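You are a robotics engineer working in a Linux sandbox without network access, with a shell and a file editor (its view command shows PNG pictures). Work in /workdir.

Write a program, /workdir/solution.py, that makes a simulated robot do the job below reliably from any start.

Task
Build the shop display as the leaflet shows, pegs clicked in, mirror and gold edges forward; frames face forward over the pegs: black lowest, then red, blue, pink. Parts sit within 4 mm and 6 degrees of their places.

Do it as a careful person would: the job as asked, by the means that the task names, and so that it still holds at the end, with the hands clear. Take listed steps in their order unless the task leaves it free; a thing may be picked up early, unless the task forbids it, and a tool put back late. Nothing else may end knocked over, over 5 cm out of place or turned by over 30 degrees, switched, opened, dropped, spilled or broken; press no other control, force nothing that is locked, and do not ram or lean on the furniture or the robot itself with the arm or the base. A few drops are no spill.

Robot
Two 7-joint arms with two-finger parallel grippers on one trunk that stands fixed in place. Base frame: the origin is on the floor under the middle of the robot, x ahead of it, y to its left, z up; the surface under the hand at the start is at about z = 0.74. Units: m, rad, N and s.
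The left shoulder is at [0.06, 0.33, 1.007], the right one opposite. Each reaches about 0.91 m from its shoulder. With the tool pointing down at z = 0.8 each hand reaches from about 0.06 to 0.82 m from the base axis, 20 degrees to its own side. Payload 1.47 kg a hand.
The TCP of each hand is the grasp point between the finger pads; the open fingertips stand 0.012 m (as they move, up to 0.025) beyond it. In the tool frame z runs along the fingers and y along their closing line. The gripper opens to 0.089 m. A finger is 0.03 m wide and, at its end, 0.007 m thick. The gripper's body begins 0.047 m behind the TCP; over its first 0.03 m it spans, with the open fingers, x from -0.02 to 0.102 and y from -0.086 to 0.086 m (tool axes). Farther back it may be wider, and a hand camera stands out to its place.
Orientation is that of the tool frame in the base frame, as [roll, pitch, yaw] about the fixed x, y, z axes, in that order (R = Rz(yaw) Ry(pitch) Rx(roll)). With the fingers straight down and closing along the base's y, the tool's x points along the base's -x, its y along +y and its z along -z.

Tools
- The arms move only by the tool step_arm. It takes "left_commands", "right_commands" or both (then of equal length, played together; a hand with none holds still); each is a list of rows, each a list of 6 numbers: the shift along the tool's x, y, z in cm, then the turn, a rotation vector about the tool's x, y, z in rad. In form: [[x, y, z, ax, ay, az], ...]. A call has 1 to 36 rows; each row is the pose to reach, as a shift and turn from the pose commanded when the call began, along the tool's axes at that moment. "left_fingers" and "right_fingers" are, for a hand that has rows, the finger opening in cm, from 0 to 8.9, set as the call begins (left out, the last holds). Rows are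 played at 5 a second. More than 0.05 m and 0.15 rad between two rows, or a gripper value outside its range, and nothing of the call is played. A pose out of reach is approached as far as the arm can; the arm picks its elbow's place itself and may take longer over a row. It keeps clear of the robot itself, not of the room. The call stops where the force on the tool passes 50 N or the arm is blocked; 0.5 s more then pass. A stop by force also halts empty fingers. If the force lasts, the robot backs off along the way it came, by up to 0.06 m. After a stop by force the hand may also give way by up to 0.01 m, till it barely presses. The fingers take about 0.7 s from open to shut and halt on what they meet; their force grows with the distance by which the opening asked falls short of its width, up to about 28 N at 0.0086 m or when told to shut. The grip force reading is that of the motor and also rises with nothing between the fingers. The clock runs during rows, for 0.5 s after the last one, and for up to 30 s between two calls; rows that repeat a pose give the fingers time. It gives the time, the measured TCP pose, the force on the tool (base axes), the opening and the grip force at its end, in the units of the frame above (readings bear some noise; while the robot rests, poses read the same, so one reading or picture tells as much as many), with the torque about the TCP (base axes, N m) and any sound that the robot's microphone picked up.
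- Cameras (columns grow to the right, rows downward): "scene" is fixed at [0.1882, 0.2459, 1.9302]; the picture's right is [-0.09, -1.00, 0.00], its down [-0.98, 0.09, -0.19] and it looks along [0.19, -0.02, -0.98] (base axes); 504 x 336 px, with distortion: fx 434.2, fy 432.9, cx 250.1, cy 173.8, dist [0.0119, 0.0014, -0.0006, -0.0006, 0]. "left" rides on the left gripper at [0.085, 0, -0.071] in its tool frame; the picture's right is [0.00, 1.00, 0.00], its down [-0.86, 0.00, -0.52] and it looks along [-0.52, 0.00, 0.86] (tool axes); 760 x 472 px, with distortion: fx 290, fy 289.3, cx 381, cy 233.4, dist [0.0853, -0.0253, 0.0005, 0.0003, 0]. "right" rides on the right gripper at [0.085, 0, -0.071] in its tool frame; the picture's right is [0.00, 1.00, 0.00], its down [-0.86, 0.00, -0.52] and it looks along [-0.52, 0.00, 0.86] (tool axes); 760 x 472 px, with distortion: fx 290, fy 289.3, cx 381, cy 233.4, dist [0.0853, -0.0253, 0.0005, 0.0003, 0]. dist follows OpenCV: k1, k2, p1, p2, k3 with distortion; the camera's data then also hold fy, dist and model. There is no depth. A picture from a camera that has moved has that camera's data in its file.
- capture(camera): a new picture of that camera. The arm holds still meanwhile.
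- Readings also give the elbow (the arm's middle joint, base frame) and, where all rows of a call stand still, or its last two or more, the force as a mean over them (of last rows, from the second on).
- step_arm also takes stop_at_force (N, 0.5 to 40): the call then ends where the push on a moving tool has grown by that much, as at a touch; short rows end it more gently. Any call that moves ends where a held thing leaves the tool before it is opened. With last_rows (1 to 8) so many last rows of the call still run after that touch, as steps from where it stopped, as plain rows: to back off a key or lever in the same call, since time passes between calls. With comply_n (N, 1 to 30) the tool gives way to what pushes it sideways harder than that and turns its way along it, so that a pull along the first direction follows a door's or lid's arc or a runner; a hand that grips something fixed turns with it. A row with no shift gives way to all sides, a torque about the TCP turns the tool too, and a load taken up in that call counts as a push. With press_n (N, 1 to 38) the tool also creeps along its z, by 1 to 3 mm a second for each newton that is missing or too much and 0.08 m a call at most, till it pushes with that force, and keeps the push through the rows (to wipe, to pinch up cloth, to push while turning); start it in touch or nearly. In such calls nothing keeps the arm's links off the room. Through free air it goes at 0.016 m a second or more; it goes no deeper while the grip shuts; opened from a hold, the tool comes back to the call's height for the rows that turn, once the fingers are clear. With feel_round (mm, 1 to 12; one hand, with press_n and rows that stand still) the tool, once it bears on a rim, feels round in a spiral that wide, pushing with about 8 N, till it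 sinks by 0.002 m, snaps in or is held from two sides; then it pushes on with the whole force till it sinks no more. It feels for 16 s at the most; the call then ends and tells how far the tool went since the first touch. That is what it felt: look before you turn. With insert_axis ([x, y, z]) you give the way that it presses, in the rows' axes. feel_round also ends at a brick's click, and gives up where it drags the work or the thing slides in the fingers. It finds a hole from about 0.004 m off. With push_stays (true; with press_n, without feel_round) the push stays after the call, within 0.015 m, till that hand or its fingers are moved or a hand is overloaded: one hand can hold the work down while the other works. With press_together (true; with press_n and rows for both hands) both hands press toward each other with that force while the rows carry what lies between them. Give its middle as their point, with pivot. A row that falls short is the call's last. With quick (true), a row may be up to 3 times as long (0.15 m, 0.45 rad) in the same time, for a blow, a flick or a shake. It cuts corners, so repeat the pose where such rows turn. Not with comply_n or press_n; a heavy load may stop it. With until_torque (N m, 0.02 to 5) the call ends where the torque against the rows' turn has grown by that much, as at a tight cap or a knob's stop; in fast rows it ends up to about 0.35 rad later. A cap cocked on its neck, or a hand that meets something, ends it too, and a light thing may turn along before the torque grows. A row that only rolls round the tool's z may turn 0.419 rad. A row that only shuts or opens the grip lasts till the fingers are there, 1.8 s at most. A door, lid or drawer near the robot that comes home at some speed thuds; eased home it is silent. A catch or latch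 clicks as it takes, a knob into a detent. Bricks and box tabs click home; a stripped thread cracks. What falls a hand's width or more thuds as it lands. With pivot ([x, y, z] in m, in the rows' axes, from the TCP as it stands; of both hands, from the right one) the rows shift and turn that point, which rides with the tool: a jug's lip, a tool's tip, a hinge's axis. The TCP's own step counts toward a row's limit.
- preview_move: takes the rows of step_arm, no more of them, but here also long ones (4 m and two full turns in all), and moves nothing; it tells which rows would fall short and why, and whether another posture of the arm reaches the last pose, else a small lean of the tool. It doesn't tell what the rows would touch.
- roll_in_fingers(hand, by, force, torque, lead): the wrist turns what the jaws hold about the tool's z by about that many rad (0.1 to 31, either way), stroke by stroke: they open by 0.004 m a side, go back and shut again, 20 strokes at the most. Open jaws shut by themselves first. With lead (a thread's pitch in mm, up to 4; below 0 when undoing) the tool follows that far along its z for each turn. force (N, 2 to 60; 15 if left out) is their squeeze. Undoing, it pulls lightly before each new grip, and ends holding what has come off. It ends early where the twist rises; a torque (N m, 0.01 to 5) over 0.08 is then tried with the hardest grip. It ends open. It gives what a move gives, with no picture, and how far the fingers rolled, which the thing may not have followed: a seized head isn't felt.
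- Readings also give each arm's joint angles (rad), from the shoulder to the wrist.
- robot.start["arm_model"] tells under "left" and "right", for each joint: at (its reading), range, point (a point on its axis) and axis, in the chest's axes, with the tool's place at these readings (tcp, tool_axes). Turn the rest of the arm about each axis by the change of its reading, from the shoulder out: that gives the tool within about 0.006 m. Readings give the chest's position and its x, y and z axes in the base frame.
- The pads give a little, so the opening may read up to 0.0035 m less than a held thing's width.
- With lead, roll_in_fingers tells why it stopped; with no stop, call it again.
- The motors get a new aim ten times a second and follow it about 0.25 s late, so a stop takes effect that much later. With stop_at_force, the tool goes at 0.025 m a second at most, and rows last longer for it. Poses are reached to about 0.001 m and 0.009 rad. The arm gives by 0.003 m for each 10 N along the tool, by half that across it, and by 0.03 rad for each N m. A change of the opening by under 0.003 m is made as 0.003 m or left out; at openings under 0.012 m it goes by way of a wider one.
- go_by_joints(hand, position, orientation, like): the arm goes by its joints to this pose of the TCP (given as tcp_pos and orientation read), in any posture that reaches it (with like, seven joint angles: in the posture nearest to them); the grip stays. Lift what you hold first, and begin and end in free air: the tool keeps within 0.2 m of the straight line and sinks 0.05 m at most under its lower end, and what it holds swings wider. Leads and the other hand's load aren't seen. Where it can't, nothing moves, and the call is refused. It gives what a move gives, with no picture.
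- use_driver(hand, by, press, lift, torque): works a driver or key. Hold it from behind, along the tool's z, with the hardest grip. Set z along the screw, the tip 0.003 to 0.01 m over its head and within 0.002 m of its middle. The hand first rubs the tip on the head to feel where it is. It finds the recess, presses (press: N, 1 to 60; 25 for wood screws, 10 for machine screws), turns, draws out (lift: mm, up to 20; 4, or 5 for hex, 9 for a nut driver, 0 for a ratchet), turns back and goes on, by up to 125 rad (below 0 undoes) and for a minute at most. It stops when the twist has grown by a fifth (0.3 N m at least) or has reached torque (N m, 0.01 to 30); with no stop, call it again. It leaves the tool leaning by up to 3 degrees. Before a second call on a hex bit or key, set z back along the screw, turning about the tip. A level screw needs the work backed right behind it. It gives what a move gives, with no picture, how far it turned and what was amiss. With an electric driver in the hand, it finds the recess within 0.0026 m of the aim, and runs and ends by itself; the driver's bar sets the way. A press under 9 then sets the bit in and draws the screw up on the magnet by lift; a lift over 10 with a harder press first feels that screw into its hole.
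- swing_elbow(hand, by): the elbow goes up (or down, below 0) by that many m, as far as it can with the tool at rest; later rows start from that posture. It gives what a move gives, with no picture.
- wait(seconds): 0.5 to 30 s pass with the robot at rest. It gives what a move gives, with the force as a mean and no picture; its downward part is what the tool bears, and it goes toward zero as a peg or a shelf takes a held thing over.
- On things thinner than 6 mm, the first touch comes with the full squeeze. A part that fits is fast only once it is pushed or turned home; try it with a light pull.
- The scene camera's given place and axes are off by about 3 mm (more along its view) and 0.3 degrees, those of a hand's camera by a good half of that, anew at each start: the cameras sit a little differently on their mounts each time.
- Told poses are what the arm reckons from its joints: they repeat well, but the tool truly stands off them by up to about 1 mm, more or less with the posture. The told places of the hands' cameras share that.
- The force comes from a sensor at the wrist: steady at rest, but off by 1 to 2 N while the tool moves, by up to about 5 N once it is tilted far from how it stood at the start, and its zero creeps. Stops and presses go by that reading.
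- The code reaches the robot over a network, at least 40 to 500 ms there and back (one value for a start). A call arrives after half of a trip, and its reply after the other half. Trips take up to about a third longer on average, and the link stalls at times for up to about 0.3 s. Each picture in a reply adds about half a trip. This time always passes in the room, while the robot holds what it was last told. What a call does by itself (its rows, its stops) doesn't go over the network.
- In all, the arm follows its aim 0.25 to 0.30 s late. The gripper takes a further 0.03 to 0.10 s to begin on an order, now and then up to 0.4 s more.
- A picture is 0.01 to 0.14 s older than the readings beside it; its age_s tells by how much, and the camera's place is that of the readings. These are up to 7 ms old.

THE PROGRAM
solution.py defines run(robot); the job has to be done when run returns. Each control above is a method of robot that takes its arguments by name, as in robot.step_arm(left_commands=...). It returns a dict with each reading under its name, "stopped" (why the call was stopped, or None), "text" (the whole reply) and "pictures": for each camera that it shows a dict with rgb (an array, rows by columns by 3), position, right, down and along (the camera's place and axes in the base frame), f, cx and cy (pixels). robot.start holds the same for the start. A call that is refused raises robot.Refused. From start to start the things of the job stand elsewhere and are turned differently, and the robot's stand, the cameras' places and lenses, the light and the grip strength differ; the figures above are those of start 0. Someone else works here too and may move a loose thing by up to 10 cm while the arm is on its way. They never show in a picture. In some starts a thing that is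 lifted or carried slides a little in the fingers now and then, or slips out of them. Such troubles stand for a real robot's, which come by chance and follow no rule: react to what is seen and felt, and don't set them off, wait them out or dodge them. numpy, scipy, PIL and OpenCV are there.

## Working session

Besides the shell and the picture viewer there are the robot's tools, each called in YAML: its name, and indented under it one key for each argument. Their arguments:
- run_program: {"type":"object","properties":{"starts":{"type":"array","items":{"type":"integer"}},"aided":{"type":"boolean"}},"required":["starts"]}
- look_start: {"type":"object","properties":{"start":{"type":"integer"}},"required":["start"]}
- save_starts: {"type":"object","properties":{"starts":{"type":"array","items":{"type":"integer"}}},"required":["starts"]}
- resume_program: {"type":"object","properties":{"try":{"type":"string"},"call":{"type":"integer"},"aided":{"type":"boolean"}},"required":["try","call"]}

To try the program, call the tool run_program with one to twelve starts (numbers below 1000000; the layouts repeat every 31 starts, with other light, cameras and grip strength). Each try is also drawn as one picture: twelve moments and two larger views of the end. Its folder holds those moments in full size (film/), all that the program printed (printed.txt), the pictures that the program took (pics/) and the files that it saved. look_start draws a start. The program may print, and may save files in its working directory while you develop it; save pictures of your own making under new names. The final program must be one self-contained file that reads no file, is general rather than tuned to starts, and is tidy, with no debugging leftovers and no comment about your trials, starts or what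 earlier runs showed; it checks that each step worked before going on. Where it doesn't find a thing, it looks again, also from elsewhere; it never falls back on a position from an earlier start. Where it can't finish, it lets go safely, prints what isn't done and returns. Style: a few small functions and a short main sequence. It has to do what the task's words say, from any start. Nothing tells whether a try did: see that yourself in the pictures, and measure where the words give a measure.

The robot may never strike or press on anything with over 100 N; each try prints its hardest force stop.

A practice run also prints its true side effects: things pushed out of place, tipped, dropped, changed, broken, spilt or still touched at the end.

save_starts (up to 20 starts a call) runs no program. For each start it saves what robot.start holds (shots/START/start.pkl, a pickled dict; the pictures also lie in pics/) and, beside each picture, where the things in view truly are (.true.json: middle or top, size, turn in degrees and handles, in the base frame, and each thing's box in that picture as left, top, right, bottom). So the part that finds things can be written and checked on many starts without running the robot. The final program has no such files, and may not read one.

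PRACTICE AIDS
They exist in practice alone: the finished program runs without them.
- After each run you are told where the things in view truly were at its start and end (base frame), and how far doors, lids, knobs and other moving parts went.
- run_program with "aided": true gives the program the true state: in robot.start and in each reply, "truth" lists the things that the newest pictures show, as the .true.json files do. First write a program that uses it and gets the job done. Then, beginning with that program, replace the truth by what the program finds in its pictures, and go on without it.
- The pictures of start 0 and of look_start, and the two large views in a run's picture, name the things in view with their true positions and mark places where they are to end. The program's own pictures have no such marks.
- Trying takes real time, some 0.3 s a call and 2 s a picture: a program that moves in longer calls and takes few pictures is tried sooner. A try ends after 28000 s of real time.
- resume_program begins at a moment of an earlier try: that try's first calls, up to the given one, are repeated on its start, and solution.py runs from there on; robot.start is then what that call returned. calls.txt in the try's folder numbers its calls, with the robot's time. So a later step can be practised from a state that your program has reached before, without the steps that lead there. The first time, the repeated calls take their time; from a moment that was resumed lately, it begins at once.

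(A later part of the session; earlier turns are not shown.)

```bash
cd /workdir; cat src/f_plans.py src/h_run.py
```

```text
# ---------------------------------------------------------------- choosing hands and grasps

HOVER = 0.05
HANDOVER_COST, ASIDE_COST = 7, 5


@dataclass
class Hold:
    arm: Arm
    grasp: np.void


@dataclass
class Plan:
    """How a thing is picked, and either where it is put aside or how it gets to its seat."""
    cost: float = math.inf
    first: Hold = None
    spot: np.ndarray = None
    twin: np.ndarray = None
    second: Hold = None
    meeting: np.ndarray = None


def way_out(tools):
    """The steepest way up along the pads."""
    return unit(Z - tools[..., 2:3, 1] * tools[..., :3, 1] - 0.02 * tools[..., :3, 2])


def hold_costs(arms, places, grasps, taking, obstacles):
    """By arm, place and grasp: the cost of taking or leaving a part there; infinite where the hand can't."""
    tools = (places[:, None] @ grasps['entry' if taking else 'tool']).reshape(-1, 4, 4)
    hands = moved(grasps['taking' if taking else 'leaving'], places[:, None]).reshape(len(tools), -1)
    lowest = hands['pose'][..., 2, 3] - (np.abs(hands['pose'][..., 2, :3]) * hands['half']).sum(-1)
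    live, gaps, ways = np.flatnonzero(lowest.min(1) > TABLE + 0.5 * MM), np.full(len(tools), 6 * MM), way_out(tools)
    for rise in (0, 0.008, 0.018, 0.032, HOVER):
        if len(live):
            gaps[live] = np.minimum(gaps[live], clearance(moved(hands[live], pose(rise * ways[live])), obstacles, 6 * MM))
            live = live[gaps[live] > 0.5 * MM]
    costs = np.full((len(arms), len(tools)), math.inf)
    for row, arm in zip(costs, arms if len(live) else ()):
        joints, reached = arm.chain.solve(tools[live])
        above, reached_above = arm.chain.solve(pose(HOVER * ways[live]) @ tools[live])
        reached &= reached_above & (np.abs(above - joints).max(1) < 0.8) & (np.abs(above[:, 6]) < arm.chain.high[6] - 0.07)
        reached &= clearance(arm.chain.links(joints), joined([TOP, BASES, obstacles]), MM) > 0
        row[live[reached]] = (np.maximum(strain(joints), strain(above)) + 3 * (1 - gaps[live] / (6 * MM)) ** 2)[reached]
    return costs.reshape(len(arms), len(places), -1) + grasps['cost']


def cheapest(costs, count):
    """The indices of the lowest finite costs."""
    order = np.argsort(costs, axis=None)[:count]
    return list(zip(*np.unravel_index(order[np.isfinite(costs.ravel()[order])], costs.shape)))


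class Seating:
    """For each arm and grasp: what it costs to get the held part into its seat, if need be by the other hand."""

    def __init__(self, bench, seat, site, obstacles):
        self.grasps, twins = seat.kind.grasps, seat.kind.twins
        costs = hold_costs(bench.arms, site @ seat.at @ twins, self.grasps, False, obstacles) + seat.shunned[:, None]
        self.twins, self.direct = twins[costs.argmin(1)], costs.min(1)
        self.costs, self.takers = self.direct.copy(), np.full(self.direct.shape, -1)
        square = np.abs(self.grasps['entry'] - self.grasps['tool']).max((1, 2)) < 1e-6
        for hand, taker in cheapest(np.where(square, self.direct, math.inf), 24):
            gaps = clearance(self.grasps['leaving'], self.grasps['taking'][taker], 6 * MM)
            apart = self.grasps['tool'][:, :3, 2] @ self.grasps['tool'][taker, :3, 2] < 0.4
            costs = HANDOVER_COST + self.direct[hand, taker] + self.grasps['cost'] + 3 * (1 - gaps / (6 * MM)) ** 2
            better = apart & (gaps > 0.9 * MM) & (costs < self.costs[1 - hand])
            self.costs[1 - hand, better], self.takers[1 - hand, better] = costs[better], taker


def meeting_place(bench, thing, first, second):
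    """A low pose of the part, over a clear piece of the bench, in which both hands can hold it; or None."""
    count, holds = 400, (first, second)
    backs = [-hold.grasp['tool'][:3, 2] for hold in holds]
    across = unit(backs[0] - backs[1]) * first.arm.sign
    up = unit(np.cross(np.cross(across, backs[0] + backs[1] + 0.01 * first.grasp['tool'][:3, 0]), across))
    upright = inverse(pose_of(np.cross(across, up), across, up, thing.kind.shape.centre))
    places = pose(RANDOM.uniform((0.33, -0.25, 0.79), (0.62, 0.25, 1.08), (count, 3)), RANDOM.normal(size=(count, 3)) * 0.35) @ upright
    obstacles, centres = joined([TOP, bench.boxes(thing), BASES]), place(places, thing.kind.shape.centre)
    below = moved(box('grey', 50, 50, (0, 100)), pose(centres * (1, 1, 0) + TABLE * Z))
    costs = 12 * centres[:, 2] - 30 * clearance(below, obstacles[1:], 0.06) + 30 * np.maximum(0, 0.15 - within(bench.outline, centres))
    costs[clearance(moved(thing.kind.shape.boxes, places), obstacles) < 0.025] = math.inf
    links = []
    for hold in holds:
        tools = places @ hold.grasp['tool']
        for back in (HOVER, 0):
            joints, reached = hold.arm.chain.solve(tools @ pose(-back * Z))
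            bodies = np.hstack([moved(hold.grasp['taking'], pose(-back * tools[:, :3, 2]) @ places), hold.arm.chain.links(joints)])
            costs += np.where(reached & (clearance(bodies, obstacles) > 0.025), strain(joints, 1) / 2, math.inf)
        links.append(hold.arm.chain.links(joints, 0))
    return next((places[k] for k, in cheapest(costs, 30) if clearance(links[0][[k]], links[1][k])[0] > 0.02), None)


def plan_seating(bench, thing, picks, seating):
    for hand, grasp in cheapest(picks + seating.costs, 4):
        first, taker = Hold(bench.arms[hand], seating.grasps[grasp]), seating.takers[hand, grasp]
        plan = Plan((picks + seating.costs)[hand, grasp], first, twin=seating.twins[hand, grasp])
        if taker >= 0:
            plan.second, plan.twin = Hold(bench.arms[1 - hand], seating.grasps[taker]), seating.twins[1 - hand, taker]
            plan.meeting = meeting_place(bench, thing, first, plan.second)
        if taker < 0 or plan.meeting is not None:
            return plan
    return Plan()


def free_spots(bench, thing, resting, obstacles, count):
    """Poses like the resting one on clear pieces of the bench, away from its edge."""
    hull, tries = thing.kind.hull, 25 * count
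    at = RANDOM.uniform(np.r_[bench.outline.min(0), 0], (0.78, bench.outline[:, 1].max(), 0), (tries, 3))
    spots = pose(at, np.outer(RANDOM.uniform(0, 2 * math.pi, tries), Z)) @ pose(-resting[:3, 3] * (1, 1, 0)) @ resting
    spots = spots[within(bench.outline, place(spots, corners(hull)[0])).min(1) > 0.035]
    return spots[clearance(moved(hull, spots), obstacles) > 0.025][:count]


def plan_resting(bench, thing, picks, seating, later, resting):
    now, grasps = bench.boxes(thing), thing.kind.grasps
    firsts = np.unique([grasp for row in picks for grasp, in cheapest(row, 8)])
    spots = free_spots(bench, thing, resting, joined([now, later]), 160)
    if not len(firsts) or not len(spots):
        return Plan()
    puts = hold_costs(bench.arms, spots, grasps[firsts], False, now) + picks[:, None, firsts]
    keep = [k for k, in cheapest(puts.min((0, 2)) + 3 * RANDOM.random(len(spots)), 70)]
    from_above = grasps['entry'][:, :3, 2] @ resting[2, :3] < -0.2
    seconds = np.unique([grasp for row in seating.costs for grasp, in cheapest(np.where(from_above, row, math.inf), 14)])
    if not keep or not len(seconds):
        return Plan()
    onward = (hold_costs(bench.arms, spots[keep], grasps[seconds], True, later) + seating.costs[:, None, seconds]).min((0, 2))
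    edge = 20 * np.maximum(0, 0.12 - within(bench.outline, spots[keep, :3, 3]))
    costs = ASIDE_COST + puts[:, keep] + (onward + edge + length((spots[keep] - thing.pose)[:, :2, 3]))[:, None]
    for hand, spot, grasp in cheapest(costs, 1):
        return Plan(costs[hand, spot, grasp], Hold(bench.arms[hand], grasps[firsts[grasp]]), spots[keep[spot]])
    return Plan()


def plan_aside(bench, thing, picks, seating, later):
    """Puts a thing where it can be taken to its seat from, with the later obstacles round it."""
    rests = thing.kind.resting[list({0, thing.kind.nearest_rest(thing.pose)})]
    return min((plan_resting(bench, thing, picks, seating, later, resting) for resting in rests), key=lambda plan: plan.cost)


def pick_costs(bench, thing, obstacles):
    return hold_costs(bench.arms, thing.pose[None], thing.kind.grasps, True, obstacles)[:, 0] + thing.shunned


def best_plan(bench, thing, seating):
    obstacles = bench.boxes(thing)
    picks = pick_costs(bench, thing, obstacles)
    plan = plan_seating(bench, thing, picks, seating)
    if plan.cost > picks.min() + ASIDE_COST + seating.costs.min() + 2:
        plan = min(plan, plan_aside(bench, thing, picks, seating, obstacles), key=lambda each: each.cost)
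    return plan


def display_before(bench, seat, site):
    """The boxes of all that will stand in the display when this seat's turn comes."""
    return joined(moved(each.kind.shape.boxes, site @ each.at) for each in bench.seats[:bench.seats.index(seat)])


def reach_costs(bench, sites):
    """For each pose of the plinth: how much harder than need be the seats above the side panels are to reach."""
    costs, fixtures = np.zeros(len(sites)), bench.boxes(bench.plinth, *bench.parts())
    for seat in bench.seats[:2:-1]:
        grasps, live = seat.kind.grasps, np.isfinite(costs)
        grasps = grasps[clearance(moved(grasps['leaving'], seat.at), display_before(bench, seat, np.eye(4)), MM) > 0.5 * MM]
        grasps = grasps[np.argsort(grasps['cost'])[:60]]
        if live.any():
            costs[live] += hold_costs(bench.arms, sites[live] @ seat.at, grasps, False, fixtures).min((0, 2)) - grasps['cost'][0]
    return costs


def swept_plinth(bench, site):
    """The room that the plinth needs on its way to a site."""
    return moved(bench.plinth.kind.hull, straight(bench.plinth.pose, site, 0.025)).ravel()


def choose_site(bench):
    """Where to build: None for where the plinth stands, or a nearer place if some seats are hard to reach from there."""
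    here, count = settled(bench, bench.plinth, bench.plinth.pose), 2000
    stay = reach_costs(bench, here[None])[0]
    if stay < 5:
        return None
    steps = RANDOM.uniform((-0.22, -0.08, 0, 0, 0, -0.35), (0, 0.08, 0, 0, 0, 0.35), (count, 6)) * RANDOM.random((count, 1)) ** 0.5
    if bench.site is not None:
        steps[0] = np.r_[(bench.site - here)[:3, 3], turn_of(bench.site @ inverse(here))]
    ways = nudged(here, np.zeros(3), steps[:, None] * np.linspace(0.2, 1, 5)[:, None])
    sweeps, hull = moved(bench.plinth.kind.hull, ways)[..., 0], corners(bench.plinth.kind.hull)[0]
    free = clearance(sweeps, bench.boxes(bench.plinth, *bench.parts())) > 6 * MM
    free &= within(bench.outline, place(ways[:, -1], hull)).min(1) > 0.02
    order = np.argsort((steps[:, 0] + 0.08 * RANDOM.random(count)) - (np.arange(count) == 0))
    picked = order[free[order]][:400:5]
    if not len(picked):
        return None
    crowd = sum(clearance(sweeps[picked], thing.boxes()) < 0.012 for thing in bench.loose() if not thing.lost)
    costs = reach_costs(bench, ways[picked, -1]) + 20 * length(steps[picked, :3]) + 12 * np.abs(steps[picked, 5]) + 2 * crowd
    return ways[picked[costs.argmin()], -1] if costs.min() + 3 < stay else None


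# ---------------------------------------------------------------- the job

def spots_for(bench, arm):
    """Where a hand could put what it holds: back where it came from, on clear spots as it can rest, or else just as it is held."""
    thing, grasp, around = arm.held, np.zeros(1, GRASP), bench.boxes(arm.held)
    grasp['tool'], grasp['leaving'] = inverse(arm.grip), moved(swept_hand(arm.width, arm.width + RELEASE), inverse(arm.grip))
    for resting in (None, *thing.kind.resting, lowered(thing)):
        spots = thing.origin[None] if resting is None else free_spots(bench, thing, resting, around, 200)
        if len(spots):
            yield from (spots[spot] for _, spot, _ in cheapest(hold_costs([arm], spots, grasp, False, around), 3))


def empty_hands(bench):
    """Puts down whatever a hand still holds; where there is no spot for it, straight below."""
    for arm in (arm for arm in bench.arms if arm.held):
        for spot in itertools.islice(spots_for(bench, arm), 5):
            with contextlib.suppress(Trouble):
                put_down(bench, arm, spot)
            if not arm.held:
                break
        else:
            with contextlib.suppress(Trouble):
                arm.held.lost = arm.held.fallen = True
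                arm.creep([lowered(arm.held) @ inverse(arm.grip)], 0.005, 4)
                let_go(arm)


def attempt(step, bench, *arguments):
    """Runs a step. If it goes wrong, tells so and frees the hands."""
    try:
        step(bench, *arguments)
    except Trouble as trouble:
        print(trouble)
        empty_hands(bench)


def find_lost(bench, kind=None):
    """Seeks the plinth and the parts that have gone out of sight; a second time only those of the kind that is needed."""
    for thing in [bench.plinth, *bench.loose()]:
        if thing.lost and (thing is bench.plinth or not thing.missing or bench.loose(kind)[0] is thing):
            attempt(seek, bench, thing)


def outlook(bench, thing):
    """The seat that a part will go to, the site of the display by then, and what will stand round the part."""
    seat = next(seat for seat in bench.seats if seat.kind is thing.kind and not seat.thing)
    site = bench.plinth.pose if bench.site is None else bench.site
    used = {each.kind for each in bench.seats[:bench.seats.index(seat)]} - {seat.kind}
    gone = [each.thing for each in bench.built()] + [each for each in bench.loose() if each.kind in used]
    return seat, site, joined([bench.boxes(thing, *gone), display_before(bench, seat, site)])


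def set_aside(bench, thing, keep_out):
    """Moves a part to a spot from where it can go to its seat later."""
    seat, site, later = outlook(bench, thing)
    plan = plan_aside(bench, thing, pick_costs(bench, thing, bench.boxes(thing)), Seating(bench, seat, site, later), joined([later, keep_out]))
    if not plan.first:
        raise Trouble(f'there is no way to put the {thing.kind.name} aside')
    pick(bench, thing, plan.first)
    put_down(bench, plan.first.arm, plan.spot)


def unblock(bench, thing):
    """Puts aside a neighbour that keeps the hands from a part."""
    for other in sorted(bench.loose(), key=lambda other: length(other.centre() - thing.centre()))[1:5]:
        if np.isfinite(pick_costs(bench, thing, bench.boxes(thing, other))).any():
            return set_aside(bench, other, moved(box('grey', 70, 70, 70), pose(thing.centre())))
    raise Trouble(f'the hands can not get at the {thing.kind.name}')


def make_room(bench):
    """Puts aside the parts that the display would run into on the way to its site, or would shut in as it grows."""
    way = joined([] if bench.site is None else [swept_plinth(bench, bench.site)])
    for thing in bench.loose():
        if not thing.lost and thing.kind.shape not in (PANEL, MIRROR):
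            later = pick_costs(bench, thing, outlook(bench, thing)[2]).min()
            now = pick_costs(bench, thing, bench.boxes(thing)).min() if later > 4 else later
            if math.isinf(now) and math.isinf(later):
                attempt(unblock, bench, thing)
            elif later > now + 4 or clearance(thing.boxes()[None], way)[0] < 0.012:
                attempt(set_aside, bench, thing, way)


def prepare(bench):
    """Makes room for the display and, once its side panels stand, draws it nearer if it is too far away."""
    for _ in range(5):
        find_lost(bench)
        bench.site, before = choose_site(bench), [thing.pose for thing in bench.things]
        make_room(bench)
        if all(thing.pose is was and not (thing.lost and not thing.missing) for thing, was in zip(bench.things, before)):
            if bench.site is None or not bench.seats[2].thing:
                return
            attempt(draw_display, bench)
    bench.site = None


def bring(bench, seat):
    """Takes a part to its seat, or a step nearer to it."""
    things = [thing for thing in bench.loose(seat.kind) if not thing.lost]
    if not things:
        return
    seating = Seating(bench, seat, bench.plinth.pose, bench.boxes(*things))
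    plans = ((thing, best_plan(bench, thing, seating)) for thing in sorted(things, key=lambda thing: not thing.fallen))
    thing, plan = next(((thing, plan) for thing, plan in plans if plan.first), (things[0], None))
    if plan is None:
        return unblock(bench, thing)
    pick(bench, thing, plan.first)
    if plan.spot is not None:
        return put_down(bench, plan.first.arm, plan.spot)
    if plan.second:
        hand_over(bench, plan)
    hold = plan.second or plan.first
    clicks = hold.arm.clicks
    shun(bench, seat, hold)
    where = insert(bench, hold.arm, seat, plan.twin)
    if thing.kind.shape is PEG and (hold.arm.clicks > clicks or click_in(hold.arm, place(where, 21 * MM * Z))):
        return bench.enter(seat, thing)
    confirm(bench, seat, thing, [bench.look(hold.arm)])
    seat.clicked = thing.kind.shape is not PEG


def fill(bench, seat):
    """Gets a part of the right kind into a seat, in as many goes as that takes."""
    for _ in range(12):
        if not seat.thing and not any(arm.held for arm in bench.arms):
            find_lost(bench, seat.kind)
            attempt(bring, bench, seat)
    if not seat.thing:
        raise Trouble(f'no {seat.kind.name} could be put in its place')


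def inspect(bench):
    """Looks the display over, and puts right those of its free parts that have been upset."""
    free = [seat for seat in bench.seats if not any(seat in other.on for other in bench.seats)]
    views = look_round(bench, place(bench.plinth.pose, np.array([seat.at[:3, 3] for seat in free])), 0.3, 3)
    for seat in free:
        attempt(confirm, bench, seat, seat.thing, views)
    for seat in free:
        fill(bench, seat)


def build(bench):
    survey(bench, overview(bench))
    for seat in bench.seats[1:]:
        if seat in bench.seats[1:4:2]:
            prepare(bench)
        fill(bench, seat)
    inspect(bench)


def run(robot):
    cv2.setNumThreads(1)
    bench = Bench(robot)
    attempt(build, bench)
    for arm in bench.arms:
        attempt(Bench.park, bench, arm)
    missing = [seat.kind.name for seat in bench.seats if not (seat.thing and seat.clicked)]
    print('not done: ' + ', '.join(missing) if missing else 'the display is built')
```

```bash
cd /workdir; cat src/g_skills.py; cat dev/dry.py; cat dev/trace.py; cat dev/wrap.txt; cat dev/build.sh
```

```text
# ---------------------------------------------------------------- picking, handing over and seating

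def close_on(arm, thing, grasp):
    """Shuts the fingers on a thing, which the pads draw to their middle."""
    arm.set_fingers(0)
    if abs(arm.width - grasp['width']) > 2.5 * MM + thing.kind.wobble * 0.08:
        raise Trouble(f'the fingers missed the {thing.kind.name}')
    meant = inverse(grasp['tool'])
    error = place(inverse(arm.pose) @ thing.pose, grasp['at']) - place(meant, grasp['at'])
    arm.held, arm.grip = thing, pose(error * (1, 0, 1)) @ meant


def let_go(arm, away=None):
    """Opens the fingers a little and draws the hand back."""
    arm.held = None
    arm.set_fingers(arm.width + RELEASE)
    arm.shift(HOVER * (way_out(arm.aim) if away is None else away), 0.012)


def take_hold(bench, thing, hold):
    """Brings the open fingers round a thing and shuts them, looking on the way whether it is still there."""
    arm, grasp = hold.arm, hold.grasp

    def goal(back=0):
        tool = thing.pose @ grasp['entry']
        return pose(back * way_out(tool)) @ tool

    def look_again(tolerance):
        planned, view = goal(), bench.look(arm)
        track(bench, thing, [view])
        if thing.lost or np.greater(offset(goal(), planned, 0.02 * Z), (tolerance, 25 * tolerance)).any():
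            raise Trouble(f'the {thing.kind.name} is not where it was')
        return view

    shun(bench, thing, hold)
    bench.travel(arm, goal(HOVER), grasp['opening'])
    view = look_again(0.014)
    for other in bench.loose():
        if other is not thing and not other.lost and clearance(moved(grasp['taking'], thing.pose)[None], other.boxes())[0] < 0.015:
            track(bench, other, [view])
    if np.isinf(hold_costs([arm], thing.pose[None], grasp[None], True, bench.boxes(thing))):
        raise Trouble(f'there is no room round the {thing.kind.name}')
    try:
        arm.creep([goal(HOVER), goal()], 0.005, 6)
        look_again(0.006)
        if offset(arm.pose, goal())[0] > 1.5 * MM:
            arm.creep([goal()], 0.003, 6)
        if offset(arm.pose, goal())[0] > 3 * MM:
            raise Trouble(f'the fingers met something at the {thing.kind.name}')
        close_on(arm, thing, grasp)
    except Trouble:
        thing.lost = True
        arm.set_fingers(grasp['opening'])
        arm.shift(HOVER * way_out(arm.aim))
        raise


def shun(bench, owner, hold):
    """Makes a hold that is being tried at a thing or a seat, and those like it, dearer for the next time."""
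    apart, angle = offset(owner.kind.grasps['entry'], hold.grasp['entry'])
    owner.shunned[bench.arms.index(hold.arm)] += 2.5 * np.exp(-apart / 0.02 - angle / 0.5)


def pick(bench, thing, hold):
    take_hold(bench, thing, hold)
    thing.fallen, thing.origin, thing.shunned = False, thing.pose, 0 * thing.shunned
    hold.arm.shift(0.04 * Z, 0.008)


def reach_in(giver, taker, grasp):
    """Moves the taker's open fingers round the held thing. Where they come near the giver's, it goes by touching them."""
    thing, goal = giver.held, giver.held.pose @ grasp['tool']
    gap = clearance(moved(fingers(grasp['opening']), goal)[None], moved(fingers(giver.width), giver.pose))[0]
    if not taker.creep([goal @ pose(-0.03 * Z), goal @ pose(-0.006 * Z)], 0.005, 5):
        if gap < 3 * MM and taker.creep([goal @ pose((gap + 0.005) * Z)], 0.0015, 3):
            thing.pose = pose(np.clip((inverse(goal) @ taker.pose)[2, 3] - gap, -5 * MM, 5 * MM) * goal[:3, 2]) @ thing.pose
        taker.creep([thing.pose @ grasp['tool']], 0.003, 8)
    return offset(taker.pose, thing.pose @ grasp['tool'])[0] < 2.5 * MM


def take_over(bench, giver, hold):
    """Brings the other hand round the held thing, going by its own camera, and shuts it."""
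    thing, taker, grasp, play = giver.held, hold.arm, hold.grasp, Play(1.5 * MM, 0.02, 1.5 * MM, 0.02)
    track_held(bench, giver, aside=False)
    bench.travel(taker, thing.pose @ grasp['tool'] @ pose(-0.035 * Z), grasp['opening'])
    giver.set_fingers(0)
    found = refit(thing.kind.shape, [bench.look(taker)], bench.boxes(thing), [thing.pose], play, replace(play, shift=4 * MM, lift=4 * MM))
    thing.pose = found.pose if found.share > SEEN else thing.pose
    if reach_in(giver, taker, grasp):
        with contextlib.suppress(Trouble):
            close_on(taker, thing, grasp)
    if not taker.held:
        taker.set_fingers(grasp['opening'])
        taker.shift(-0.04 * taker.aim[:3, 2])
        giver.set_fingers(0)


def hand_over(bench, plan):
    giver, taker = plan.first.arm, plan.second.arm
    bench.travel(giver, plan.meeting @ inverse(giver.grip))
    for _ in range(3):
        take_over(bench, giver, plan.second)
        if taker.held:
            let_go(giver, -giver.aim[:3, 2])
            return taker.set_fingers(0)
    raise Trouble(f'the {giver.held.kind.name} could not be handed over')


def put_down(bench, arm, spot):
    thing = arm.held
    bench.travel(arm, raised(spot, 0.035) @ inverse(arm.grip))
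    track_held(bench, arm)
    goal = spot @ inverse(arm.grip)
    arm.creep([raised(goal, 0.03), raised(goal, 0.008)], 0.005, 3)
    arm.creep([raised(goal, -0.5 * MM)], 0.002, 3)
    if (arm.pose - goal)[2, 3] > 0.008:
        arm.shift(0.03 * Z)
        track_held(bench, arm, True)
        raise Trouble(f'something is in the way of putting the {thing.kind.name} down')
    let_go(arm)
    thing.pose = settled(bench, thing, thing.pose)
    track(bench, thing, [bench.look(arm)])


def seat_pose(bench, seat, views):
    """Where a seat is, going by the whole display and then by the parts that bear it."""
    track(bench, bench.plinth, views, 0.004)
    if bench.plinth.lost:
        track(bench, bench.plinth, views, 0.05)
    others, play = bench.boxes(*(each.thing for each in seat.on)), Play(0.4 * MM, 0.002, 0.2 * MM, 0.0005)
    found = fit(shape_of(*seat.on), views, others, bench.plinth.pose, play, pivot=seat.at[:3, 3])
    return (found.pose if found.share > SEEN else bench.plinth.pose) @ seat.at


def misfit(thing, where):
    """How far a thing is from a pose, as a share of what is let pass."""
    shape, poses = thing.kind.shape, where @ thing.kind.twins
    apart, angles = offset(thing.pose, poses, shape.centre)
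    angles = math.acos(min(1, thing.pose[:3, 2] @ where[:3, 2])) / 3 if shape is PEG else angles
    proud = place(thing.pose - poses, shape.corners)[..., 2].max(1) * bool(thing.kind.push)
    return np.maximum(np.maximum(apart, 0.85 * proud) / (3.2 * MM), angles / 0.08).min()


def touch_down(arm, home, clear, beyond=1.5 * MM):
    """Comes down on a pose from so far above it till the load touches something, and tells how far above the pose that is."""
    over = raised(home, clear)
    arm.creep([raised(arm.pose, max(0, (over - arm.pose)[2, 3])), over, over, raised(home, -beyond)], 0.0013, 3.5)
    return (arm.pose - home)[2, 3]


def work_in(arm, kind, home, step):
    """Lowers a part to its home pose, and tells whether it gets there. From the rim it is tried to each side, and then felt in."""
    def height():
        return (arm.pose - home)[2, 3] / MM

    def sinks(aside):
        touch_down(arm, pose(aside) @ home, (min(height(), kind.depth) + 2.5) * MM)
        if kind.push and not kind.drop and 1.2 < height() < min(kind.depth - 0.7, 6.6):
            arm.bear(0.7 * kind.push, 2)
            arm.bear(1, 1)
        return height() < min(0.55 * kind.depth, 6.6)

    if not sinks(np.zeros(3)) and kind.push:
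        along = unit(np.cross(Z, arm.pose[:3, 1]))
        along *= step * math.copysign(1, np.cross((arm.load - arm.idle)[1], Z) @ along)
        if not any(sinks(side * along) for side in ((0, 1, -1) if kind.sidestep else (1, -1, 0))):
            arm.feel_round(kind.push)
    return height() < 3


def find_hole(arm, kind, home, along):
    """Touches the shelf beside the hole with the peg, and tells whether the peg then sinks below that at the hole."""
    home = raised(home, touch_down(arm, pose(0.009 * along) @ home, (arm.pose - home)[2, 3], 0.006) - kind.depth * MM)
    if touch_down(arm, home, (kind.depth + 2.5) * MM) > 2.8 * MM:
        arm.feel_round(kind.push)
    return -MM < (arm.pose - home)[2, 3] < 2.8 * MM


def insert(bench, arm, seat, twin):
    """Brings the held part into its seat, looking again at each stage, and lets go once it is seen or felt to be in."""
    thing, kind, where = arm.held, seat.kind, bench.plinth.pose @ seat.at

    def goal(above, ahead=0):
        return where @ pose(np.array([0, -ahead, above + kind.drop]) * MM) @ twin @ inverse(arm.grip)

    def look_again(aside=None):
        nonlocal where
        where = seat_pose(bench, seat, track_held(bench, arm, aside))
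        return misfit(thing, raised(where, kind.drop * MM)) < 1

    def lower(step):
        if bench.plinth.lost or offset(arm.pose, goal(kind.depth + 26, kind.sidestep))[0] > 0.014:
            return False
        near = goal(kind.depth + 5, kind.sidestep / 4)
        if arm.creep([goal(kind.depth + 20, kind.sidestep), goal(kind.depth + 8, kind.sidestep), near], 0.005, 5):
            look_again(True)
            return False
        arm.settle()
        look_again(False)
        if bench.plinth.lost or offset(arm.pose, goal(kind.depth + 5))[0] > 0.007:
            return False
        if kind.shape is PEG:
            return find_hole(arm, kind, goal(0), where[:3, 0])
        return work_in(arm, kind, goal(0), step) and look_again(False) or look_again(True)

    for tried, step in enumerate((1.8, 3, 1.3, 2.2, 3.8)[:3 if kind.shape is PEG else 5]):
        bench.travel(arm, goal(kind.depth + 26, kind.sidestep))
        start = arm.aim
        look_again(True if tried and kind.shape is PEG else None)
        if lower(step * MM):
            let_go(arm)
            thing.pose = raised(thing.pose, -kind.drop * MM)
            return where
        arm.shift((start - arm.aim)[2, 3] * Z, 0.006)
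        arm.settle()
        if bench.plinth.lost:
            bench.park(arm)
            seek(bench, bench.plinth)
            where = bench.plinth.pose @ seat.at
    raise Trouble(f'the {kind.name} does not go into its place')


def click_in(arm, top):
    """Presses on the top of a peg with the shut fingertips, harder each time, and tells whether it has clicked."""
    touch, clicks = pose(top + tip_of(0) * Z - arm.aim[:3, 3]) @ arm.aim, arm.clicks
    arm.play(arm.through([raised(touch, 0.02), raised(touch, 0.02), raised(touch, 0.01)], 0.008), 0)
    arm.settle()
    if arm.creep([raised(touch, 0.006), raised(touch, -0.004)], 0.002, 4):
        start = arm.pose
        for force in (17, 27, 36, 44):
            if arm.clicks == clicks and offset(arm.pose, start)[0] < 3.5 * MM:
                arm.bear(force, 2 if force < 25 else 3)
    arm.play(arm.through([raised(touch, 0.04)], 0.012), 0.03)
    return arm.clicks > clicks


def sits_right(bench, seat, thing, views):
    """Measures a part against its seat."""
    where, shape = seat_pose(bench, seat, views), thing.kind.shape
    play = Play(2.5 * MM, 5 * MM / shape.size, 2.5 * MM, 2.5 * MM / shape.size)
    found = refit(shape, views, bench.boxes(thing), [thing.pose], play, replace(play, shift=4 * MM, lift=4 * MM))
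    thing.pose, thing.lost = found.pose if found.share > SEEN else thing.pose, found.share < 1.7 * SEEN
    return not bench.plinth.lost and found.share > SEEN and misfit(thing, where) < 1


def confirm(bench, seat, thing, views):
    """Enters a part in its seat if views of its face show it there. If not, it counts as loose again."""
    seat.thing = None
    points, distance = place(bench.plinth.pose @ seat.at, thing.kind.shape.corners), 0.15 + thing.kind.shape.size / 2
    if all(abs(unit(view.camera[:3, 3] - thing.centre()) @ thing.pose[:3, :3] @ thing.kind.face) < 0.3 for view in views):
        views = [*views, look_at(bench, points, distance, views)]
    if sits_right(bench, seat, thing, views) or sits_right(bench, seat, thing, look_round(bench, points, distance)):
        bench.enter(seat, thing)
    else:
        thing.fallen = True
        raise Trouble(f'the {thing.kind.name} does not sit right')


def draw_display(bench):
    """Takes hold of a seated side panel and draws the display to its site."""
    seats, grasps, around = bench.seats[1:3], KINDS['side panel'].grasps, bench.boxes(*(seat.thing for seat in bench.built()))
    costs = np.array([pick_costs(bench, seat.thing, bench.boxes(seat.thing)) for seat in seats])
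    costs += hold_costs(bench.arms, np.array([bench.site @ seat.at for seat in seats]), grasps, False, around).swapaxes(0, 1)
    for seat, hand, grasp in cheapest(costs, 1):
        arm, motion = bench.arms[hand], bench.site @ inverse(settled(bench, bench.plinth, bench.plinth.pose))
        take_hold(bench, seats[seat].thing, Hold(arm, grasps[grasp]))
        start = arm.pose
        arm.creep([motion @ arm.aim], 0.004, 16)
        bench.note(bench.plinth, arm.pose @ inverse(start) @ bench.plinth.pose)
        let_go(arm)
        track(bench, bench.plinth, [bench.look(arm)], 0.02)
# dry run: exact kinematics, perception that confirms what is believed
import sys; sys.path.insert(0,'/workdir'); sys.path.insert(0,'/workdir/dev')
L=list(map(int,sys.argv[1:])); sys.argv=['x']; from off import *; import traceback
from scipy.spatial.transform import Rotation
class Mock:
    Refused=KeyError
    def __init__(m,B): m.B=B; m.t=0; m.pics=0; m.next_width=None; m.state={a.side:[a.aim.copy(),a.joints.copy(),0.089] for a in B.arms}; m.bear=False
    def reply(m,text=''):
        r=dict(stopped=None,text=text)
        for s,(T,q,w) in m.state.items(): r.update({s+'_tcp_pos':T[:3,3],s+'_orientation':Rotation.from_matrix(T[:3,:3]).as_euler('xyz'),s+'_joint angles':q,s+'_gripper_width':w,s+'_force':np.zeros(3),s+'_moment':np.zeros(3)})
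        return r
    def go_by_joints(m,hand,position,orientation,like): m.state[hand][1]=np.array(like); m.t+=3; LOG.append('go'); return m.reply()
    def step_arm(m,**k):
        text=''
        for a in m.B.arms:
            rows=k.get(a.side+'_commands')
            if rows is None: continue
            st=m.state[a.side]; rows=np.array(rows); P=st[0]@S.pose(rows[:,:3]/100,rows[:,3:]); assert len(rows)<=36
            d,an=S.offset(np.r_[st[0][None],P[:-1]],P); assert d.max()<0.0501 and an.max()<0.1501,(d.max(),an.max())
            Q=a.chain.track(st[1],P); bad=((Q<a.chain.low-0.15-[0,0,0,.4,0,0,.07])|(Q>a.chain.high+0.15+np.eye(7)[6]*.07)).any(1)|(S.offset(a.chain.forward(Q)[0],P)[0]>0.003)
            n=bad.argmax() if bad.any() else len(P)
            if bad.any(): text='out of reach'; LOG.append('REACH'+str(Q[n].round(2))+f'{n}/{len(P)} {S.offset(a.chain.forward(Q)[0],P)[0][n]*1000:.0f}mm '+'>'.join(f.name for f in traceback.extract_stack()[-7:-2]))
            if n: st[0],st[1]=P[n-1],Q[n-1]
            m.t+=n*0.2+0.8
            f=k.get(a.side+'_fingers')
            if f is not None: st[2]=f/100 if f>0 else m.next_width if m.next_width else st[2] if a.held else 0
        return m.reply(text)
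def bear(arm,force,rounds=4): arm.robot.t+=1.6; arm.clicks+=force>15
S.Arm.bear=bear
LOG=[]
rt=S.Arm.route
def route(arm,goal,obs):
    r=rt(arm,goal,obs)
    if r is None: LOG.append('noroute')
    return r
S.Arm.route=route
def note(name):
    f=getattr(S,name)
    def g(*a):
        t=[x for x in a if isinstance(x,(S.Thing,S.Seat))]; LOG.append(dict(set_aside='ASIDE:',unblock='UNBLOCK:',draw_display='DRAW',put_down='put',hand_over='H',insert='',seek='SEEK:')[name]+(t[0].kind.name[:3] if t else ''))
        if name=='draw_display': B=a[0]; LOG[-1]+=str(((B.site-B.plinth.pose)[:2,3]*1000).round())+f'{np.degrees(S.turn_of(B.site@S.inverse(B.plinth.pose))[2]):.0f}'
        return f(*a)
    setattr(S,name,g)
for n in 'set_aside unblock draw_display put_down hand_over insert'.split(): note(n)
co=S.close_on
def close_on(arm,thing,grasp):
    arm.robot.next_width=grasp['width']
    try: co(arm,thing,grasp)
    finally: arm.robot.next_width=None
S.close_on=close_on
def look(B,arm): arm.robot.pics+=1; return types.SimpleNamespace(camera=arm.pose@arm.mount)
S.Bench.look=look; S.overview=lambda B:[]; S.survey=lambda B,v:None
S.refit=lambda shape,views,others,starts,play,roam:S.Fit(starts[0],90,100); S.fit=lambda shape,views,others,start,play,**k:S.Fit(start,90,100)
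def seek(B,t):
    sp=S.free_spots(B,t,t.kind.resting[0],B.boxes(t),50); t.pose=sp[np.argmin(sp[:,0,3]+abs(sp[:,1,3]))]; t.lost=False; LOG.append('SEEK:'+t.kind.name[:3])
S.seek=seek; S.print=lambda *a:LOG.append('['+' '.join(map(str,a))+']')
Bench=S.Bench
for s in L:
    S.Bench=Bench; B=scene(s); m=Mock(B); LOG.clear(); t0=time.time()
    for a in B.arms: a.robot=m
    class F:
        park=Bench.park
        def __new__(c,r): return B
    S.Bench=F
    try: S.run(m)
    except Exception: traceback.print_exc()
    print(f'{s:2d}',' '.join(LOG),f'robot {m.t:.0f}s pics {m.pics} cpu {time.time()-t0:.0f}s',flush=True)


# ================================================================ DEV TRACE (not part of the final program)
import pickle, time, traceback
_T = dict(call=0, clock=0.0, depth=0, truth=[], vis=0, cpu=time.process_time())
_LOG, _EV = open('log.txt', 'w', buffering=1), open('events.pkl', 'wb')
def _f(v, k=1000, d=1): return '(' + ' '.join(f'{x * k:.{d}f}' for x in np.ravel(v)) + ')'
def _log(s): _LOG.write(f"{_T['clock']:6.0f} #{_T['call']:<4d}" + ' ' * _T['depth'] + s + '\n')
_NAMES = {'plinth': 'plinth', 'side panel': 'side panel', 'shelf': 'shelf', 'peg': 'peg', 'mirror': 'mirror panel', 'header': 'header', 'name plate': 'name plate'}
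def _truth(thing):
    key = 'frame' if 'frame' in thing.kind.name else _NAMES.get(thing.kind.name)
    c = [t for t in _T['truth'] if key and key in t.get('name', '') and 'centre' in t]
    if not c or thing.pose is None: return ''
    mine = place(thing.pose, np.array([0, 2.5, 23.3]) * MM) if key == 'frame' else thing.centre()
    t = min(c, key=lambda t: length(mine - t['centre']))
    return f" | est-true {_f(mine - t['centre'])} yaw {t.get('yaw')} tilt {t.get('tilt')}"
def _where(T):
    return f"{_f(T[:3, 3], d=0)} yaw {math.degrees(math.atan2(T[1, 0], T[0, 0])):.1f} tilt {math.degrees(math.acos(np.clip(T[2, 2], -1, 1))):.1f}"
def _show(a):
    if isinstance(a, Thing): return a.kind.name + '@' + ('?' if a.pose is None else _f(a.centre(), d=0))
    if isinstance(a, Seat): return f'seat {a.kind.name} {_f(a.at[:3, 3], d=0)}'
    if isinstance(a, Arm): return a.side
    if isinstance(a, Kind): return a.name
    if isinstance(a, Hold): return f"{a.arm.side} grasp at{_f(a.grasp['at'], d=0)} z{_f(a.grasp['entry'][:3, 2], 1, 2)} x{_f(a.grasp['entry'][:3, 0], 1, 2)} w{a.grasp['width'] * 1000:.0f}" + ' lean' * bool(np.abs(a.grasp['entry'] - a.grasp['tool']).max() > 1e-6)
    if isinstance(a, Plan): return f'plan {a.cost:.1f} ' + ' > '.join(_show(h) for h in (a.first, a.second) if h) + ('' if a.spot is None else ' spot ' + _where(a.spot))
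    if isinstance(a, np.ndarray) and a.shape == (4, 4): return _where(a)
    if isinstance(a, (float, int, bool, np.bool_)): return f'{a:.3g}'
    return ''
def _state(bench): return [(t.kind.name, t.pose, t.lost, t.fallen, next((k for k, s in enumerate(bench.seats) if s.thing is t), None)) for t in bench.things]
def _wrap(name, owner=None):
    f = getattr(owner, name) if owner else globals()[name]
    def g(*a, **k):
        _log(name + ' ' + ' '.join(filter(None, map(_show, a)))); _T['depth'] += 1; t0 = time.process_time()
        if name in ('bring', 'prepare', 'seek', 'inspect'):
            b = a[0]; pickle.dump(dict(kind='state', name=name, call=_T['call'], things=_state(b), outline=b.outline, arms=[(x.aim, x.joints, x.width, x.mount, x.gain) for x in b.arms]), _EV)
        try:
            r = f(*a, **k)
            extra = ''
            if name == 'track': extra = _where(a[1].pose) + _truth(a[1])
            if name == 'track_held': extra = _where(a[1].held.pose) + _truth(a[1].held)
            if name == 'sits_right': extra = _where(a[2].pose) + _truth(a[2])
            if name == 'survey':
                for t in a[0].things: _log(f'  {t.kind.name} {_where(t.pose)} {"LOST" * bool(t.lost)}')
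            if name in ('best_plan', 'choose_site', 'plan_aside'): extra = f'cpu {time.process_time() - t0:.1f}'
            if _show(r) or extra: _log('= ' + _show(r) + ' ' + extra)
            return r
        except Trouble as e:
            if not getattr(e, 'told', 0): _log('TROUBLE ' + str(e)); e.told = 1
            raise
        finally: _T['depth'] -= 1
    setattr(owner, name, g) if owner else globals().__setitem__(name, g)
for _n in _WRAP.split():
    if _n in globals(): _wrap(_n)
_wrap('straighten', Arm); _wrap('move', Bench); _wrap('feel_round', Arm); _wrap('bear', Arm); _wrap('park', Bench)
_misfit = misfit
def misfit(thing, where):
    r = _misfit(thing, where); k = offset(thing.pose, where @ thing.kind.twins, thing.kind.shape.centre)[1].argmin(); d = inverse(where) @ thing.pose @ inverse(thing.kind.twins[k])
    _log(f'misfit {r:.2f} {_f(place(d, thing.kind.shape.centre) - thing.kind.shape.centre)} {_f(turn_of(d), 57.3)}'); return r
_vinit = View.__init__
def _view(self, picture, *a): _vinit(self, picture, *a); self.file = picture.get('file')
View.__init__ = _view
_shape_of, _SHAPES = shape_of, {}
def shape_of(*seats):
    r = _shape_of(*seats); _SHAPES[id(r)] = [next(k for k, s in enumerate(leaflet_seats()) if s.kind is seat.kind and np.allclose(s.at, seat.at)) for seat in seats]; return r
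def _names(shape): return _SHAPES.get(id(shape)) or next((k.name for k in KINDS.values() if k.shape is shape), '')
def _vision(name):
    f = globals()[name]
    def g(shape, views, others, *a, **k):
        _T['vis'] += 1; t0 = time.process_time()
        try: r = f(shape, views, others, *a, **k)
        finally: _T['vis'] -= 1
        if not _T['vis']:
            s = a[0] if name == 'fit' else a[0][0]
            _log(f'{name} share {r.share:.2f} of {r.expected}' + ('' if name == 'find' else f' moved {_f(place(r.pose, shape.centre) - place(s, shape.centre))} {_f(turn_of(r.pose @ inverse(s)), 57.3)}') + f' cpu {time.process_time() - t0:.1f}')
            pickle.dump(dict(kind=name, call=_T['call'], names=_names(shape), boxes=shape.boxes, views=[(v.file, v.camera, v.robot_boxes, v.gain) for v in views], others=others,
                             args=[vars(x) if isinstance(x, Play) else None if callable(x) else x for x in a], result=vars(r), truth=_T['truth']), _EV); _EV.flush()
        return r
    globals()[name] = g
for _n in ('fit', 'refit', 'find'): _vision(_n)
class _Enough(BaseException): pass
class _Skip(Exception): pass
_fill, _attempt = fill, attempt
def attempt(step, bench, *a):
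    if _T.get('seat', 0) >= 3 and step is bring: raise _Skip
    if _T.get('all', 0) >= 9: raise _Enough
    def counted(*a):
        try: step(*a)
        except Trouble as e:
            if not any(w in str(e) for w in ('not where it was', 'slipped', 'no room')): _T['seat'] = _T.get('seat', 0) + 1; _T['all'] = _T.get('all', 0) + 1
            raise
    _attempt(counted, bench, *a)
def fill(bench, seat):
    _T['seat'] = 0
    if all(s.thing or s.kind.shape is PEG for s in seat.on) and not (seat.kind.shape is PEG and _T.get('nopeg')):
        try: _fill(bench, seat)
        except (Trouble, _Skip) as e: print('GAVE UP', seat.kind.name); _log('GAVE UP ' + seat.kind.name); _T['nopeg'] = _T.get('nopeg') or seat.kind.shape is PEG
    _T['seat'] = 0
_inspect = inspect
def inspect(bench):
    if all(s.thing for s in bench.seats): _inspect(bench)
class _Robot:
    def __init__(self, robot): self._r = robot
    def __getattr__(self, name):
        f = getattr(self._r, name)
        if name in ('start', 'Refused'): return f
        def g(**k):
            if _T['clock'] > _LIMIT: raise _Enough
            r = f(**k); _T['call'] += 1; _T['clock'] = r.get('clock', _T['clock'])
            if name == 'capture':
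                r['pictures'][k['camera']]['file'] = f"{_T['call']:03d}_{k['camera']}"; _T['truth'] = r.get('truth') or []; _log('picture ' + k['camera'])
            else:
                s = k.get('hand') or ('left' if 'left_commands' in k else 'right')
                opt = ' '.join(f'{a.split("_")[-1] if "fing" in a else a}={np.round(b, 1)}' for a, b in k.items() if 'commands' not in a and a not in ('insert_axis', 'hand', 'position', 'orientation', 'like'))
                heard = ' '.join(l for l in r['text'].split('\n') if "reach" in l or l.split(":")[0] not in r or l.startswith('stopped') and r['stopped'])
                _log(f"{name[:4]} {s[0]} n={len(k.get(s + '_commands', ()))} {opt} -> {_f(r[s + '_tcp_pos'])} F{_f(r[s + '_force'], 1)}{' M' + _f(r[s + '_moment'], 1, 2) if r['stopped'] else ''}{' SNAP' * ('snap' in r['text'])} w{r[s + '_gripper_width'] * 1000:.1f} {heard[:230]}" + (' q' + _f(r[s + '_joint angles'], 1, 2) if len(k.get(s + '_commands', ())) > 6 and 'stop_at_force' not in k else ''))
            return r
        return g
_run = run
def run(robot):
    try: _run(_Robot(robot))
    except _Enough: print('time limit')
    except Exception: _log(traceback.format_exc()); print(traceback.format_exc()[-400:])
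    print(f"clock {_T['clock']:.0f} calls {_T['call']} cpu {time.process_time() - _T['cpu']:.0f}")
overview survey track track_held seek look_at best_plan choose_site close_on let_go take_hold take_over reach_in hand_over put_down seat_pose insert work_in find_hole search_round measure click_in sits_right confirm draw_display empty_hands set_aside unblock make_room prepare bring inspect
#!/bin/bash
# build.sh [limit]  -> dev build ; build.sh final -> final build
cd /workdir
if [ "$1" = final ]; then cat src/*.py > solution.py; else
{ cat src/*.py; echo; echo "_LIMIT = ${1:-2500}"; echo "_WRAP = '$(cat dev/wrap.txt)'"; cat dev/trace.py; } > solution.py; fi
python -m py_compile solution.py && wc -l solution.py
```

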